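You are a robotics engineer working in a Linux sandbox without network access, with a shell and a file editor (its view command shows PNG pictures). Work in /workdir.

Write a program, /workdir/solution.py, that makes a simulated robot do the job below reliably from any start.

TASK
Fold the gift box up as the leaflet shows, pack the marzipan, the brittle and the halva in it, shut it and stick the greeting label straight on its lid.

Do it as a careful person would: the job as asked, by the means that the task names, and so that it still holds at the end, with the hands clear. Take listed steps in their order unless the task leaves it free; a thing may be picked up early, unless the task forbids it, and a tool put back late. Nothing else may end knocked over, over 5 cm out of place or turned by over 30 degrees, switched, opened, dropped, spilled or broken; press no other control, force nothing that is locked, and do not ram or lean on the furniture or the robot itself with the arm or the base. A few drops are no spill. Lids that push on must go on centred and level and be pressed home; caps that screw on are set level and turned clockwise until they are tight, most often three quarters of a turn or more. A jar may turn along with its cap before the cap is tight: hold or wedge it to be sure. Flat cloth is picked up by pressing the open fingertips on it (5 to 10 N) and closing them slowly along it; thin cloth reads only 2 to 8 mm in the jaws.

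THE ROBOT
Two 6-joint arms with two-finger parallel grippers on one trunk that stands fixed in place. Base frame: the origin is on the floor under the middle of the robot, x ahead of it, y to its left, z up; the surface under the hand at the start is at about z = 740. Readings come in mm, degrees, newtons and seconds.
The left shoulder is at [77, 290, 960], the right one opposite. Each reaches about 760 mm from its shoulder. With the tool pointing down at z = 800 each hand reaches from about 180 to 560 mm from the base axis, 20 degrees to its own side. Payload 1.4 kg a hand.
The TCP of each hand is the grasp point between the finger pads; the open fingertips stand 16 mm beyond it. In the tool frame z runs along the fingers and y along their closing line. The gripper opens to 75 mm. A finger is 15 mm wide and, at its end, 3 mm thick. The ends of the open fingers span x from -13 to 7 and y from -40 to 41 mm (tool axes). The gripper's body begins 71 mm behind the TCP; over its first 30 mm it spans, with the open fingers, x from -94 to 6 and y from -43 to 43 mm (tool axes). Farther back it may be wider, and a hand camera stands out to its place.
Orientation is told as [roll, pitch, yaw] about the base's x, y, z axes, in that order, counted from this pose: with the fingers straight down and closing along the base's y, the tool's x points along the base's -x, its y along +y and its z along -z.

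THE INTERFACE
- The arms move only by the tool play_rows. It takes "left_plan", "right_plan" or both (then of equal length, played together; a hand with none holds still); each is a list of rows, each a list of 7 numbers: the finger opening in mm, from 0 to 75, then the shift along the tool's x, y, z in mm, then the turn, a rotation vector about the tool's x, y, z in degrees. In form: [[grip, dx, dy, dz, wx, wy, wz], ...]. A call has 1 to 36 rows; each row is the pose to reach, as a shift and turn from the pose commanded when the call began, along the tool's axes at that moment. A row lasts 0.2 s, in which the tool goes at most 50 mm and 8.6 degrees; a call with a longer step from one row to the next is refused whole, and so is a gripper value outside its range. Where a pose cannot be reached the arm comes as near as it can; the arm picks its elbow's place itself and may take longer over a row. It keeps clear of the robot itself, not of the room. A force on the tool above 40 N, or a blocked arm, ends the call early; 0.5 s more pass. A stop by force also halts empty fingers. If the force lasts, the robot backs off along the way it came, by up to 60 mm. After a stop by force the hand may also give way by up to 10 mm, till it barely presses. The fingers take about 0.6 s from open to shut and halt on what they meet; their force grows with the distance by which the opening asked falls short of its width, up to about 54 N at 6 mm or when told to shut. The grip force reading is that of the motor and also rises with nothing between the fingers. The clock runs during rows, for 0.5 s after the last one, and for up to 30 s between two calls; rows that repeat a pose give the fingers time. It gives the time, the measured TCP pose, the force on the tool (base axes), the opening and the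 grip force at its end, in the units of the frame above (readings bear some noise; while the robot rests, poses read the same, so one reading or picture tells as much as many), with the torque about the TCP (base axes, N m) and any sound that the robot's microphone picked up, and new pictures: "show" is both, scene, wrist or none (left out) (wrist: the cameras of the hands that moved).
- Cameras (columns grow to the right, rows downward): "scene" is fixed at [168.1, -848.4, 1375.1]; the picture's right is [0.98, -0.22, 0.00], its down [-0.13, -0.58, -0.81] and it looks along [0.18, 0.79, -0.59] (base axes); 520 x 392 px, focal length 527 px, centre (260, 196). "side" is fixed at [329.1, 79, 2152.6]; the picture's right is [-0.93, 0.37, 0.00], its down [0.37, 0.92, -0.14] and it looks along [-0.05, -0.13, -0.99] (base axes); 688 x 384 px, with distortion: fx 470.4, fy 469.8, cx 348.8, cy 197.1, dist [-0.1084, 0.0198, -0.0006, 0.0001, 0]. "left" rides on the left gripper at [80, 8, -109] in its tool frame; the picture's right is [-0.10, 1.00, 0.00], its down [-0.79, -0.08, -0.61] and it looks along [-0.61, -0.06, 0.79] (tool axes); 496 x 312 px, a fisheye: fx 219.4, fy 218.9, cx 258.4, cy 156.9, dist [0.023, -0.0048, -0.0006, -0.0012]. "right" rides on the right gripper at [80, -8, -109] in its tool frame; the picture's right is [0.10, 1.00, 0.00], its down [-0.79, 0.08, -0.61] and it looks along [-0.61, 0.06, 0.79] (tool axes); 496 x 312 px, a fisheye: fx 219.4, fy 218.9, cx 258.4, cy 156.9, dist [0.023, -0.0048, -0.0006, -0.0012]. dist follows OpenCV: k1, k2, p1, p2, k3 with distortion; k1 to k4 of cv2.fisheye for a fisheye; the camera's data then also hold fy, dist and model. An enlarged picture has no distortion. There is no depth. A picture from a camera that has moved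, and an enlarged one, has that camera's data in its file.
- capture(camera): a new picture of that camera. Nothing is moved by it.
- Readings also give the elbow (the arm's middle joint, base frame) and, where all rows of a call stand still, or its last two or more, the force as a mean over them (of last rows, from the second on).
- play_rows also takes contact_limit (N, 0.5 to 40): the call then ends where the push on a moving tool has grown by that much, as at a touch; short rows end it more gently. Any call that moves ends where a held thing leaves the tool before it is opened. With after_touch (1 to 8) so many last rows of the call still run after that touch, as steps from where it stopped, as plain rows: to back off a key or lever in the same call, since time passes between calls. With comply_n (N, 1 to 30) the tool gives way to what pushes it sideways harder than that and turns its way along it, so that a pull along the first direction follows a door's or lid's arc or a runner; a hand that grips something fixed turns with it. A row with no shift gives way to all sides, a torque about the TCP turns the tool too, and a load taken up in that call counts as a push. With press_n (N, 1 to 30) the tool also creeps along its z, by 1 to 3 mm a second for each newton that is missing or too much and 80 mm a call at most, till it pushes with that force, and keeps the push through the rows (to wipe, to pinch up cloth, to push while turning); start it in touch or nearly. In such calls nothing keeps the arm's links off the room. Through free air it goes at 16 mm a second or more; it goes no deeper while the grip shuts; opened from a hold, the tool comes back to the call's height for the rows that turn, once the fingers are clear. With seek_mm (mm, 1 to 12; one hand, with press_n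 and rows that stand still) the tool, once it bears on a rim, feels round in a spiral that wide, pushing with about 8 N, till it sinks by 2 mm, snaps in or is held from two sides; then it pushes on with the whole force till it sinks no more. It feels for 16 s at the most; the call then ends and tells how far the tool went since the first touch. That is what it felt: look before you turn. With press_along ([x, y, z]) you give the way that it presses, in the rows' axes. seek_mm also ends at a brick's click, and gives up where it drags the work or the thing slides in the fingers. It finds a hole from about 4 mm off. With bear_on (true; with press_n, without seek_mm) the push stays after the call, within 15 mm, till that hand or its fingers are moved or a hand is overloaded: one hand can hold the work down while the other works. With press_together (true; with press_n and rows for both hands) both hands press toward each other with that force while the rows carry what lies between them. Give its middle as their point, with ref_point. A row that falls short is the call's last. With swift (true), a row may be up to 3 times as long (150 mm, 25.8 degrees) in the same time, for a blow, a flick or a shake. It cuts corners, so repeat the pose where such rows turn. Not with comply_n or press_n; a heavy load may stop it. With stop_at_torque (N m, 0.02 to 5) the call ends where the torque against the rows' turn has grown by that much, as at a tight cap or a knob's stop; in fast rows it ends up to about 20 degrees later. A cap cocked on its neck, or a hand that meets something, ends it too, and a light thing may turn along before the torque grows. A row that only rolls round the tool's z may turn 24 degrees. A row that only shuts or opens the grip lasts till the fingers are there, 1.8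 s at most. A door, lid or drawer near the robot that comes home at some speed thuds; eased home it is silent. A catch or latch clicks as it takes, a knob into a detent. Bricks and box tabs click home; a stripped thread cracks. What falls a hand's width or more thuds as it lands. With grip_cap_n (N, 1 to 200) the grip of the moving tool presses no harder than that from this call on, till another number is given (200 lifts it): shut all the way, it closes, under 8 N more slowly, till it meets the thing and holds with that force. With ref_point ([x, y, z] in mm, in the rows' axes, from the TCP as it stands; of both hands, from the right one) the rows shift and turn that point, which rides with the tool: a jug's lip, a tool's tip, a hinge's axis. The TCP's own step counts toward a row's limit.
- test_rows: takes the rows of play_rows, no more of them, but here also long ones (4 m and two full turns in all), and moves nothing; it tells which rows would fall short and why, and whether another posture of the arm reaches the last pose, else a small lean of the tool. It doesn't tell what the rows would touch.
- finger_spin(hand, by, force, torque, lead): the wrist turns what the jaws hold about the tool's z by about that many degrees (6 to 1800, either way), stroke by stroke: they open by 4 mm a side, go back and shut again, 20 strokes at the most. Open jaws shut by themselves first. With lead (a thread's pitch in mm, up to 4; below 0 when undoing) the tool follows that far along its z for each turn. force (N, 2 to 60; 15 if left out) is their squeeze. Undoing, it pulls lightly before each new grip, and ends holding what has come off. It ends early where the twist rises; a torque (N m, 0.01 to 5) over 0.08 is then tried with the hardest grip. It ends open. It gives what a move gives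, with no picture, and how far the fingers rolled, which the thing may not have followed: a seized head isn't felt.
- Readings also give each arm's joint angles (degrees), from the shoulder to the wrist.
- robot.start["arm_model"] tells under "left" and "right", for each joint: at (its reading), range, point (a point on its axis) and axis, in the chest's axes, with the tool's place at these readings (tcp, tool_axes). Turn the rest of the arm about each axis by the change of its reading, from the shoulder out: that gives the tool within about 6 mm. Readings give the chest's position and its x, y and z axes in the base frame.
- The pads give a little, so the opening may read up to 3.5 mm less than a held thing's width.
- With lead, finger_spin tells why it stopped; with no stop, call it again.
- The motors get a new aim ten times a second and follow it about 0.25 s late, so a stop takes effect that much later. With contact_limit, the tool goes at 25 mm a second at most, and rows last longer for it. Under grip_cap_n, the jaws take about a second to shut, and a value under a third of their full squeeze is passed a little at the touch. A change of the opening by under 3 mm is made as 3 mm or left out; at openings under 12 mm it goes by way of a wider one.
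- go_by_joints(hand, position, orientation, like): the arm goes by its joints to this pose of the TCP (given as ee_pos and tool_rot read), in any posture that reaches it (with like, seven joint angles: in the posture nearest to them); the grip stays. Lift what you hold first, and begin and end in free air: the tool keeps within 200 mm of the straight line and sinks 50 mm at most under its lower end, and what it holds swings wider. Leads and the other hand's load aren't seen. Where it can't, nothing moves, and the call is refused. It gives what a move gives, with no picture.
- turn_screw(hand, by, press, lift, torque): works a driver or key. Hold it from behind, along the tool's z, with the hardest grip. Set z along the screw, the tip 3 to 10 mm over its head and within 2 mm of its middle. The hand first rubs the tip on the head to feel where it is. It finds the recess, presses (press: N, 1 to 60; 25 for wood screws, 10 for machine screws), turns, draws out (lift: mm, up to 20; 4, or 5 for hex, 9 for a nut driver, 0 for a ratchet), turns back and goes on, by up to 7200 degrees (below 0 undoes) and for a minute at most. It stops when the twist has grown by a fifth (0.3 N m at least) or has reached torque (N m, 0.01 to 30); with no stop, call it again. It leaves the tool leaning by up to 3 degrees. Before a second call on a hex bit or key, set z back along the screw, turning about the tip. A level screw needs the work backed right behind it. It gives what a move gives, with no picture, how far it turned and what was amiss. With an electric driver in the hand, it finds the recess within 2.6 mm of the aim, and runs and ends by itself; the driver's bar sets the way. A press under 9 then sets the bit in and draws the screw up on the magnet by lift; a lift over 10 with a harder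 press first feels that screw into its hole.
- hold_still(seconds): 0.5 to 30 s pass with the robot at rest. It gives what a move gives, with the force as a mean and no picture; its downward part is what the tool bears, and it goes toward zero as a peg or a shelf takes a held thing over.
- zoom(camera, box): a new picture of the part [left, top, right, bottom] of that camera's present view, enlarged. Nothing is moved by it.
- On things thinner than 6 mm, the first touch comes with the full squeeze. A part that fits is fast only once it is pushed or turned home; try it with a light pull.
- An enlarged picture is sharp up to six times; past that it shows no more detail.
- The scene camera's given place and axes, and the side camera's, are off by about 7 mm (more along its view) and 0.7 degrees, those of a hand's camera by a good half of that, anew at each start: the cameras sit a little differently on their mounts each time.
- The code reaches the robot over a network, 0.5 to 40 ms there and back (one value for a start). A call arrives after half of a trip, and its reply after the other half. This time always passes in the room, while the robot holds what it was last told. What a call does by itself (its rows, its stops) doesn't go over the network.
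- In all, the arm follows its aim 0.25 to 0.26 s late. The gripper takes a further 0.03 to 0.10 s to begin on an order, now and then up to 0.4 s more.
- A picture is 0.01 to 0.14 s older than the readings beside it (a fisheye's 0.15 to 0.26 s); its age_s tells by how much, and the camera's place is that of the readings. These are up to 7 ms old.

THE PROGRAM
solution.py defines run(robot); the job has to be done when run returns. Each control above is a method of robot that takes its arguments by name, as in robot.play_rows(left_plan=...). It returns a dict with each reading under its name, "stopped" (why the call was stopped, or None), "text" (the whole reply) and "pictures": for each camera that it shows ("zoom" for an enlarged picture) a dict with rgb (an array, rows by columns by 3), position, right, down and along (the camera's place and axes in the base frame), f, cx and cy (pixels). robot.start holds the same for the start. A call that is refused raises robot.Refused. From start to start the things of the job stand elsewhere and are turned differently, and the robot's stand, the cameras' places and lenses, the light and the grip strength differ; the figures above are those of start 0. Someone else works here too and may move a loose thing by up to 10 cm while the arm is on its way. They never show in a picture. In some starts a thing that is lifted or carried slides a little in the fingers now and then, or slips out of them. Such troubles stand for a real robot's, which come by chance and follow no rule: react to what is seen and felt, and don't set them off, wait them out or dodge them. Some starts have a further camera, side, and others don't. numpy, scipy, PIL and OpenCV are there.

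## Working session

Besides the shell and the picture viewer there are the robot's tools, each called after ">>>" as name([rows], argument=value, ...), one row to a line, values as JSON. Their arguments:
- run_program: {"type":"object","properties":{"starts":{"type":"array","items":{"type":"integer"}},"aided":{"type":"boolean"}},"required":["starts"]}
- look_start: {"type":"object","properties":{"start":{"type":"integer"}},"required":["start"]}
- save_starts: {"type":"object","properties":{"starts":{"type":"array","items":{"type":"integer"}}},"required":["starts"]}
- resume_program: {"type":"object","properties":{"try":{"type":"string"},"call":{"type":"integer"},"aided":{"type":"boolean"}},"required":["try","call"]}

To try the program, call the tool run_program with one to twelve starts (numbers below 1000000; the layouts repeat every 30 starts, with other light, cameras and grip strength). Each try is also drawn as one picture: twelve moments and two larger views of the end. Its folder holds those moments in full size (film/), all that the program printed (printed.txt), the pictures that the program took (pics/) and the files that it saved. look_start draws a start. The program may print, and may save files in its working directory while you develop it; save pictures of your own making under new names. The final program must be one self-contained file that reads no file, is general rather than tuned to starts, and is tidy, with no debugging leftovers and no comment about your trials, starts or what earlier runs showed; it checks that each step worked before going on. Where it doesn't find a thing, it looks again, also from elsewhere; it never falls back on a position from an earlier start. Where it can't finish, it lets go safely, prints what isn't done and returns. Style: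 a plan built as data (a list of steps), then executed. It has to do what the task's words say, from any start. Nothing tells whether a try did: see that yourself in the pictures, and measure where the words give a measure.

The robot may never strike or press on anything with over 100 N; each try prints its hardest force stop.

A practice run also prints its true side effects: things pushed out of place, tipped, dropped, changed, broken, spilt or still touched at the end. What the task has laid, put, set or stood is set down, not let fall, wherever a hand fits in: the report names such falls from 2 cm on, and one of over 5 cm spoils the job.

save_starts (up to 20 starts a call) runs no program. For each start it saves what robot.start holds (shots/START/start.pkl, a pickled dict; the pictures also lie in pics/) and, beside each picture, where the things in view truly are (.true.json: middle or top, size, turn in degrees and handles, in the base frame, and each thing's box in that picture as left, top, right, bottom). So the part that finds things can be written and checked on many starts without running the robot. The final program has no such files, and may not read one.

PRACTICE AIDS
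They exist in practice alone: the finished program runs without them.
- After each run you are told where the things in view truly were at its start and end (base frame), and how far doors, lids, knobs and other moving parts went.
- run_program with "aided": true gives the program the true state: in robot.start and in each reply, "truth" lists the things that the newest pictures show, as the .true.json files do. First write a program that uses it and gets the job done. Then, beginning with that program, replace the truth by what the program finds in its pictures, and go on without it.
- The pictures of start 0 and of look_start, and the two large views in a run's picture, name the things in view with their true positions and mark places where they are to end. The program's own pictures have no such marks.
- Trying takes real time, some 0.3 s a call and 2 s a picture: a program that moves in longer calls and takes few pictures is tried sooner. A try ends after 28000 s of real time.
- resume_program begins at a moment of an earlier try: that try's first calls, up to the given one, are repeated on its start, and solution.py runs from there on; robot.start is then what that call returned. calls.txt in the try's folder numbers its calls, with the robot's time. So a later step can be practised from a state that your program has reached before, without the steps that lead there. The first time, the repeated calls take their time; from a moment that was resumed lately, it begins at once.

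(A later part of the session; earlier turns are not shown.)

```bash
cd /workdir; ls; wc -c dev/*.py; cat dev/b.sh; cat dev/dryrun.sh
```

```text
__pycache__
dev
dev_bak_096
dev_bak_142
dev_bak_155
dev_bak_164
dev_bak_179
dev_bak_182
dev_bak_192
pics
runs
shots
solution.py
start0
v
  4616 dev/all.py
  5544 dev/bars.py
  1838 dev/base.py
  3244 dev/boxm.py
  1383 dev/cal.py
   449 dev/cal2.py
  1664 dev/cal3.py
  1691 dev/calfit.py
  9753 dev/core.py
  4640 dev/dbg.py
  9054 dev/drv.py
   855 dev/dry.py
  1209 dev/e1.py
  1753 dev/e10.py
  1035 dev/e11.py
  1248 dev/e12.py
  1212 dev/e13.py
  1490 dev/e14.py
  1065 dev/e15.py
   915 dev/e16.py
  1527 dev/e2.py
  1098 dev/e3.py
  1328 dev/e4.py
  1198 dev/e5.py
  1425 dev/e6.py
   197 dev/e7.py
  1473 dev/e8.py
   987 dev/e9.py
   307 dev/ed.py
  1206 dev/fchk.py
  2874 dev/fingerfit.py
 15887 dev/fold.py
   614 dev/foot.py
   959 dev/fr.py
  3297 dev/geo.py
  1090 dev/gfit.py
   969 dev/gfit2.py
  2065 dev/gfit3.py
  1442 dev/keys.py
  1741 dev/kin.py
  5312 dev/label.py
   811 dev/lay.py
  1714 dev/lib.py
  6227 dev/lid.py
   567 dev/mkset.py
  7169 dev/mot.py
  5364 dev/nav.py
  1157 dev/off.py
  3330 dev/old_vis.py
  2203 dev/ops.py
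   391 dev/ortho.py
  7852 dev/pack.py
  3547 dev/place.py
  1098 dev/plan.py
   752 dev/probe.py
   641 dev/qq.py
  1703 dev/scanchk.py
  1129 dev/sh2.py
   916 dev/show.py
  7222 dev/side.py
   540 dev/st.py
  5170 dev/steps.py
  1327 dev/swt.py
  1142 dev/tchk.py
 11270 dev/trk.py
  2029 dev/vis.py
   480 dev/vv.py
   690 dev/vw.py
  1270 dev/x1.py
   750 dev/x2.py
180115 total
#!/bin/sh
# b.sh LASTSTEP [RUNS|-] [extra python]
cd /workdir/dev; cat base.py boxm.py vis.py kin.py mot.py trk.py bars.py core.py nav.py place.py fold.py side.py pack.py lid.py label.py steps.py drv.py > ../solution.py
R=None; [ -n "$2" ] && [ "$2" != - ] && R="'$2'"
printf '%s\n' "LAST='$1'" "$3" "def run(robot): drive(robot,$R)" >> ../solution.py; python3 -m py_compile ../solution.py
#!/bin/sh
cd /workdir; OMP_NUM_THREADS=1 BL=2 EL=2 python3 dev/all.py ${2:-end} "$1"
```

```bash
cd /workdir/dev; cat steps.py; cat drv.py
```

```text
from collections import Counter, namedtuple
# A stage: what it does, how to tell that it is done, the hinges that it works (with their ranges), and its steps.
Stage=namedtuple('Stage','name done hinges steps')
def folded(*sides,**least):
    """A test that one of these hinges is bent far enough, or that one of these sides is locked."""
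    return lambda job:any(job.ang[hinge]>angle for hinge,angle in least.items()) or not job.locked.isdisjoint(sides)
def build_plan():
    plan=[Stage('find the blank',lambda job:job.calibrated,{},[('find_blank',),('calibrate',)]),
          Stage('find the sweets and the label',lambda job:job.label is not None,{},[('find_things',)]),
          Stage('fold the back wall up',folded(*H,back=60,front=14),dict(back=(0,100),earBL=(0,60),earBR=(0,60)),[('drag_blank',),('prise_back_ears',),('raise_back',),('crease_back',)]),
          Stage('fold the front wall up',lambda job:'front' in job.creased,dict(front=(0,100),earFL=(-33,50),earFR=(-33,50)),[('lift_front',),('raise_front',),('flatten_front_ears',),('crease_front',)])]
    for h in ('right','left'):
        for wall,word in (('F','front'),('B','back')):
            ear='ear'+wall+LR[h]; plan.append(Stage(f'fold the {h} {word} ear in',folded(h,**{ear:62}),{ear:(0,100)},[('fetch_box',),('crease_ear',h,wall)]))
    for h,before,steady in (('right',[],('hold_back_wall','left')),('left',[('hold_side_wall','right')],('hold_side_wall','right'))):
        outer='outer'+LR[h]
        plan.append(Stage(f'lift the {h} side flap',folded(h,**{outer:33}),{outer:(0,90)},[('slide_box',h,372,420),*before,('lift_side',h)]))
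        plan.append(Stage(f'roll the {h} side over the ears',lambda job,h=h:h in job.locked,{outer:(0,90)},[steady,('roll_side',h),('lock_side',h)]))
    for name in SWEETS:
        first=[('slide_box','lid',372,385)]*(name==SWEETS[0])
        plan.append(Stage(f'pack the {name}',lambda job,name=name:name in job.packed,{},[*first,('park','right'),('pick',name),('pack',name)]))
    for h in ('right','left'):
        wing='wing'+LR[h]; plan.append(Stage(f'fold the {h} wing of the lid in',lambda job,wing=wing:wing in job.creased,{wing:(0,110)},[('hold_tuck',OTHER[h]),('crease_wing',h)]))
    return plan+[Stage('fold the tuck flap',folded(tuck=45,lid=30),dict(tuck=(0,100)),[('hold_tuck','right'),('pin_box','left'),('fold_tuck','right')]),
                 Stage('shut the lid',folded(lid=84),dict(lid=(-10,92),tuck=(0,100)),[('pin_box','left'),('lower_lid','right'),('press_lid','right')]),
                 Stage('lay the label on the lid',lambda job:job.laid,{},[('take_label',),('stick_label',)]),
                 Stage('press the label on',lambda job:job.labelled,{},[('smooth_label',),('check_label',)])]
TRIES=4
# Besides a step's own checks: what fitting a model to a useless picture may end in.
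SETBACKS=(Trouble,ArithmeticError,ValueError,LookupError,cv2.error)
class Job(Label):
    def withdraw(s):
        """Lets go of the card and draws both hands back the way that their fingers came."""
        s.holding=set(); queue=sorted(H,key=lambda h:-s.arm[h].goal[2,3])
        for h in queue:
            a=s.arm[h]; clear=up(back_off(a.goal,60),10)
            try:
                if s.laden(h): s.move(**{h:up(a.goal,max(0,(850 if h=='left' else 900)-tf(a.goal,TIP)[2]))})
                elif tf(a.goal,TIP)[2]<900:
                    gap=max(a.grip,min(OPEN,a.gap+20)*(a.gap>1)); s.move(kw=dict(grip_cap_n=200),**{h:[(a.goal,gap)]*3+[back_off(a.goal,15),clear,planar(0,S[h]*25,0,45)@clear]})
            except Trouble:
                if len(queue)<5: queue.append(h)
    def perform(s,name,*args): getattr(s,name)(*args)
    def attempt(s,stage,steps):
        try:
            for step in steps: s.perform(*step)
        except SETBACKS+(s.robot.Refused,) as trouble:
            print(f'{stage.name}: {trouble}'); s.perform('recover',stage.hinges)
    def recover(s,hinges):
        """Clears the hands and finds out afresh, from one viewpoint after another, how the box lies."""
        for rise in (0,60,-30):
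            try:
                s.check_load(); s.withdraw()
                for h in H if s.calibrated else ():
                    s.travel(h,up(s.home_pose(h),rise),None if s.laden(h) else OPEN)
                    if s.arm[h].lost: s.bot.resync(h)
                if s.calibrated: s.look(*H,scan=hinges)
                break
            except SETBACKS+(s.robot.Refused,) as trouble: print(f'looking again: {trouble}')
        s.locked|={h for h in H if 'click' in s.bot.heard and s.ang['outer'+LR[h]]>82 and s.ang['top'+LR[h]]+s.ang['inner'+LR[h]]>165}
    def work(s,plan):
        """Carries out the first stage that is not done, over and over. Returns the stages that are left undone."""
        tries=Counter()
        while (undone:=[stage for stage in plan if not stage.done(s)]) and tries[undone[0].name]<TRIES:
            tries[undone[0].name]+=1; s.attempt(undone[0],undone[0].steps)
        return undone
    def give_up(s):
        """Sets down what is still carried and draws the hands back."""
        s.attempt(Stage('let go',None,{},[]),[('lay_aside',h) for h in s.bot.carrying]+[('withdraw',)])
_print=print; _log=[]
def print(*a,**k):
    if LOUD: _print(*a,**k)
    with open('log.txt','a') as f: _print(*a,**k,file=f)
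LOUD=0
def ints(v): return ','.join(f'{x:.0f}' for x in v)
SHORT={'front wall':'front','back wall':'back','lid':'lid','tuck flap':'tuck'}
for s_,n_ in (('left','L'),('right','R')):
    SHORT.update({s_+' outer wall':'outer'+n_,s_+' wall top':'top'+n_,s_+' inner wall':'inner'+n_,s_+' front ear':'earF'+n_,s_+' back ear':'earB'+n_,s_+' lid wing':'wing'+n_})
class Rec:
    def __init__(s,robot,n):
        s._r=robot; s.start=robot.start; s.Refused=robot.Refused; s.n=n; s.things={}; s.fresh={}; s.eat(robot.start)
    def eat(s,r):
        for t in r.get('truth',[]):
            s.things[t['name']]=t
            if 'now' in t and t['name'][9:] in SHORT: s.fresh[SHORT[t['name'][9:]]]=t['now']
    def __getattr__(s,n):
        def f(**k):
            if n=='play_rows': s.fresh={}
            r=getattr(s._r,n)(**k); s.n+=1; s.eat(r)
            if 'heard' in r: print('   HEARD',s.n,r['heard'])
            return r
        return f
class Dev(Job):
    def check_things(s):
        T=s.robot.things
        for n,P in {**s.sweets,'greeting label':s.label}.items():
            if n in T: print('   ',n[:4],ints([*(P[:2,3]-T[n]['centre'][:2]),(yaw_of(P)-T[n]['yaw']+45)%90-45]),end='')
        print()
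    def rel(s,name,turn=0):
        t=s.robot.things.get(name)
        if not t: return ''
        D=inv(s.true_B())@planar(*t['centre'][:2],t['yaw']+turn,t['centre'][2]); return ints([*D[:3,3],yaw_of(D),t['tilt']])
    def check_pinch(s):
        T,share,shown=fit_block(s.view('right'),'label',s.label,(12,12,5,.01,.01,10)); print('   pinch',f'{share:.2f} {shown:.2f}',ints(tf(inv(T)@s.arm['right'].pose(),TIP)),s.arm['right'].q.round())
    def label_truth(s): return s.rel('greeting label',90)
    def lies(s,name): s.view('left'); print('   lies',s.rel(name),round(s.packed[name]))
    def view(s,camera):
        v=super().view(camera); s.views.append((s.step,camera,v.p,v.C,{h:(a.pose(),a.gap) for h,a in s.arm.items()},dict(s.robot.things))); return v
    def true_B(s):
        t=s.robot.things.get('gift box')
        if not t: return s.B
        lid=s.robot.things.get('gift box lid')
        if s.ang['lid']>84 and lid and lid['now']>84: return planar(*lid['centre'][:2],np.degrees(np.arctan2(lid['axis'][0],-lid['axis'][1])),CARD_Z)@planar(-LID_MIDDLE,0,0)
        return planar(*t['centre'][:2],t['yaw']+90,CARD_Z)
    def seen(s,hs,f):
        r=s.robot; D=inv(s.true_B())@f.B if r.things else np.eye(4); bad=[f'{n}={f.ang[n]:.0f}({a:.0f})' for n,a in r.fresh.items() if abs(a-f.ang[n])>(25 if n[:3] in ('top','inn') else 7)]
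        if bad or not f.sound() or f.share<.66 or np.linalg.norm(D[:2,3])>20 or VERBOSE:
            print(f'  look#{len(s.log)}',''.join(h[0] for h in hs),f.count,f'{f.share:.2f} d{ints([*D[:2,3],yaw_of(D)])}',*bad,*[ints(e[:3]) for e in f.errors if VERBOSE])
        s.log.append(dict(step=s.step,views=[(v.p,v.C,v.pivot,v.error) for v in f.views],hs=hs,hands={h:(a.pose(),a.gap) for h,a in s.arm.items()},B0=s.B,ang0=dict(s.ang),B=f.B,ang=dict(f.ang),shifts=f.shifts,true=dict(r.fresh),trueB=s.true_B() if r.things else None))
    def peek(s,name='',cam='scene',size=210,at=(10,0,60)):
        p=s.cams.get(cam) or s.robot.capture(camera=cam)['pictures'][cam]; s.cams[cam]=p
        if cam in H: p=s.robot.capture(camera=cam)['pictures'][cam]; s.cams.pop(cam)
        m=tf(s.B,at) if cam not in H else tf(pose(s.bot.r,cam),TIP); u=project(p,m); w=size*p['f']/np.linalg.norm(m-p['position']); hh,ww=p['rgb'].shape[:2]
        r=s.robot.zoom(camera=cam,box=[int(v) for v in (max(0,u[0]-w),max(0,u[1]-w*.7),min(ww,u[0]+w),min(hh,u[1]+w*.7))])
        s.peeks.append((f'{s.step} {name}',r['pictures']['zoom']['rgb']))
    def state(s,names=None): return ' '.join(f'{n}={a:.0f}' for n,a in s.ang.items() if abs(a)>9 and n not in s.robot.fresh and names is None).upper()+' '+ ' '.join(f'{n}={a:.{0 if names is None else 1}f}' for n,a in sorted(s.robot.fresh.items()) if (abs(a)>4 if names is None else n in names))
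    def follow(s,ways,**k):
        n=max(map(len,ways.values()))
        if not TRACE or n<=TRACE[0] or not s.step.startswith(TSTEP): return super().follow(ways,**k)
        for i in range(0,n,TRACE[0]):
            r=super().follow({h:w[i:i+TRACE[0]] or w[-1:] for h,w in ways.items()},**k); [s.robot.capture(camera=c) for c in list(s.cams)+list(ways)]
            print('   ',i,ints([*s.true_B()[:2,3],yaw_of(s.true_B()),s.robot.things['gift box']['tilt']]),s.state(TRACE[1:]).split('  ')[-1],*[f'{ints(tf(inv(s.frame[h])@s.arm[h].pose(),TIP))} e{ints(s.frame[h][:3,:3].T@s.bot.err(h))}' for h in ways],*[f'F{ints(s.bot.r[h+"_wrist_force"])}' for h in H],*[f'dq{(s.arm[h].qc-s.arm[h].q).round(1)}' for h in ways if DQ])
            if TPEEK: s.peek(str(i),**TPEEK)
        return r
    def wait(s,seconds):
        super().wait(seconds)
        if PEEK and seconds>=PEEK: s.peek('wait',**WPEEK); [s.robot.capture(camera=c) for c in WCAM]; [s.robot.capture(camera=c) for c in s.cams]; print('   held',ints([*s.true_B()[:2,3],yaw_of(s.true_B())]) if s.robot.things else '',s.state(WATCH),*[f'e{ints(s.bot.err(h))}' for h in H])
    def attempt(s,stage,steps):
        s.stage=stage.name; s.index=len(stage.steps)-len(steps); super().attempt(stage,steps)
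    def perform(s,name,*args):
        s.count+=1; s.index+=1; s.step=f'{s.count}{name}'
        if name=='recover':
            s.troubles.append(f'{s.last}@{s.robot.n}'); s.index=99; s.peek('trouble'); [s.view(h) for h in H]
            if len(s.troubles)>MAXT: raise Finished
        s.last=s.step; super().perform(name,*args); t=s.robot.things.get('gift box')
        print(s.count,name,*[a for a in args if isinstance(a,str)],'@',s.robot.n,ints([*t['centre'][:2],t['yaw']+90,t['tilt']]) if t else '',s.state())
        d={k:v for k,v in s.__dict__.items() if k not in ('robot','bot','arm','log','peeks','views')}
        pickle.dump({**d,'n':s.robot.n,'things':s.robot.things,'carrying':s.bot.carrying,'heard':s.bot.heard,'arm':{h:a.__dict__|{'K':a.K.__dict__} for h,a in s.arm.items()}},open(f'state{s.count}.pkl','wb'))
        if ' '.join([name,*map(str,args)]).startswith(LAST): raise Finished
class Finished(Exception): pass
def drive(robot,resume=None):
    """resume: (run, number of the last step done)"""
    if resume:
        import glob
        def off(f):
            a=pickle.load(open(f,'rb'))['arm']; return sum(np.abs(a[h]['q']-joints(robot.start,h)).sum() for h in H)
        f=min((f for r in resume.split(',') for f in glob.glob(f'/workdir/runs/{r}*/state*.pkl')),key=lambda f:(round(off(f),1),-int(f.split('state')[-1][:-4])))
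        if off(f)>2: _print('NO STATE',f,off(f)); return
        d=pickle.load(open(f,'rb')); s=Dev.__new__(Dev); s.robot=Rec(robot,d.pop('n')); s.robot.things=d.pop('things')
        s.bot=Bot.__new__(Bot); s.bot.robot=s.robot; s.bot.r=robot.start; s.bot.heard=d.pop('heard'); s.bot.carrying=d.pop('carrying') or {}; s.arm=s.bot.arm={}
        for h,v in d.pop('arm').items():
            a=s.arm[h]=Arm.__new__(Arm); a.__dict__.update(v); a.K=Kin.__new__(Kin); a.K.__dict__.update(v['K'])
        s.peeled=s.laid=False; s.__dict__.update(d); s.ang.update(FIX); s.__dict__.update(SET)
    else: s=Dev(Rec(robot,0)); s.cams={c:p for c,p in robot.start['pictures'].items() if c not in H}; s.count=-1
    open('log.txt','w').close(); s.log=[]; s.peeks=[]; s.views=[]; s.troubles=[]; trail=[]; play=s.bot.play; plan=build_plan()
    def logged(ways,*a,**k):
        trail.extend((s.step,h,s.B,w[0],w[1],dict(s.ang),s.frame[h],s.robot.n,[(ways[g][min(i,len(ways[g])-1)][:2] if g in ways else (a.goal,a.grip)) for g,a in s.arm.items() if g!=h][0]) for h,v in ways.items() for i,w in enumerate(v)); return play(ways,*a,**k)
    s.bot.play=logged
    try:
        if resume:
            stage=next(t for t in plan if t.name==s.stage); s.attempt(stage,stage.steps[s.index:])
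        left=s.work(plan); _print('GIVEUP '+left[0].name if left else 'DONE',s.robot.n,'label',s.label_truth(),*[s.rel(n) for n in SWEETS],s.troubles)
    except Finished: _print('END',s.step,s.robot.n,s.troubles)
    except Exception as e: print('GIVEUP',s.step,e); _print('GIVEUP',s.step,s.robot.n,e,s.troubles); s.peek('trouble'); [s.view(h) for h in H]
    finally: pickle.dump((s.log,s.peeks),open('log.pkl','wb')); pickle.dump(s.views,open('views.pkl','wb')); pickle.dump(trail,open('trail.pkl','wb'))
DQ=0; WATCH=None; WPEEK={}; WCAM=(); VERBOSE=0; PEEK=3; FIX={}; SET={}; TRACE=None; TPEEK=None; TSTEP=""; MAXT=3
def trace_moves(cams=('scene',),**pk):
    def move(s,**k):
        r=s.bot.move(**k); [s.robot.capture(camera=c) for c in cams]; B=s.true_B()
        print('   mv',s.robot.n,ints([*B[:2,3],yaw_of(B)]),s.label_truth(),*[f'{h[0]}:{ints(tf(inv(s.frame[h])@s.arm[h].pose(),TIP))} e{ints(s.bot.err(h))}' for h in H if h in k],*[f'F{ints(s.bot.r[h+"_wrist_force"])}' for h in H],s.state(WATCH or ()).split('  ')[-1])
        if pk: s.peek(**pk)
        return r
    Dev.move=move
```

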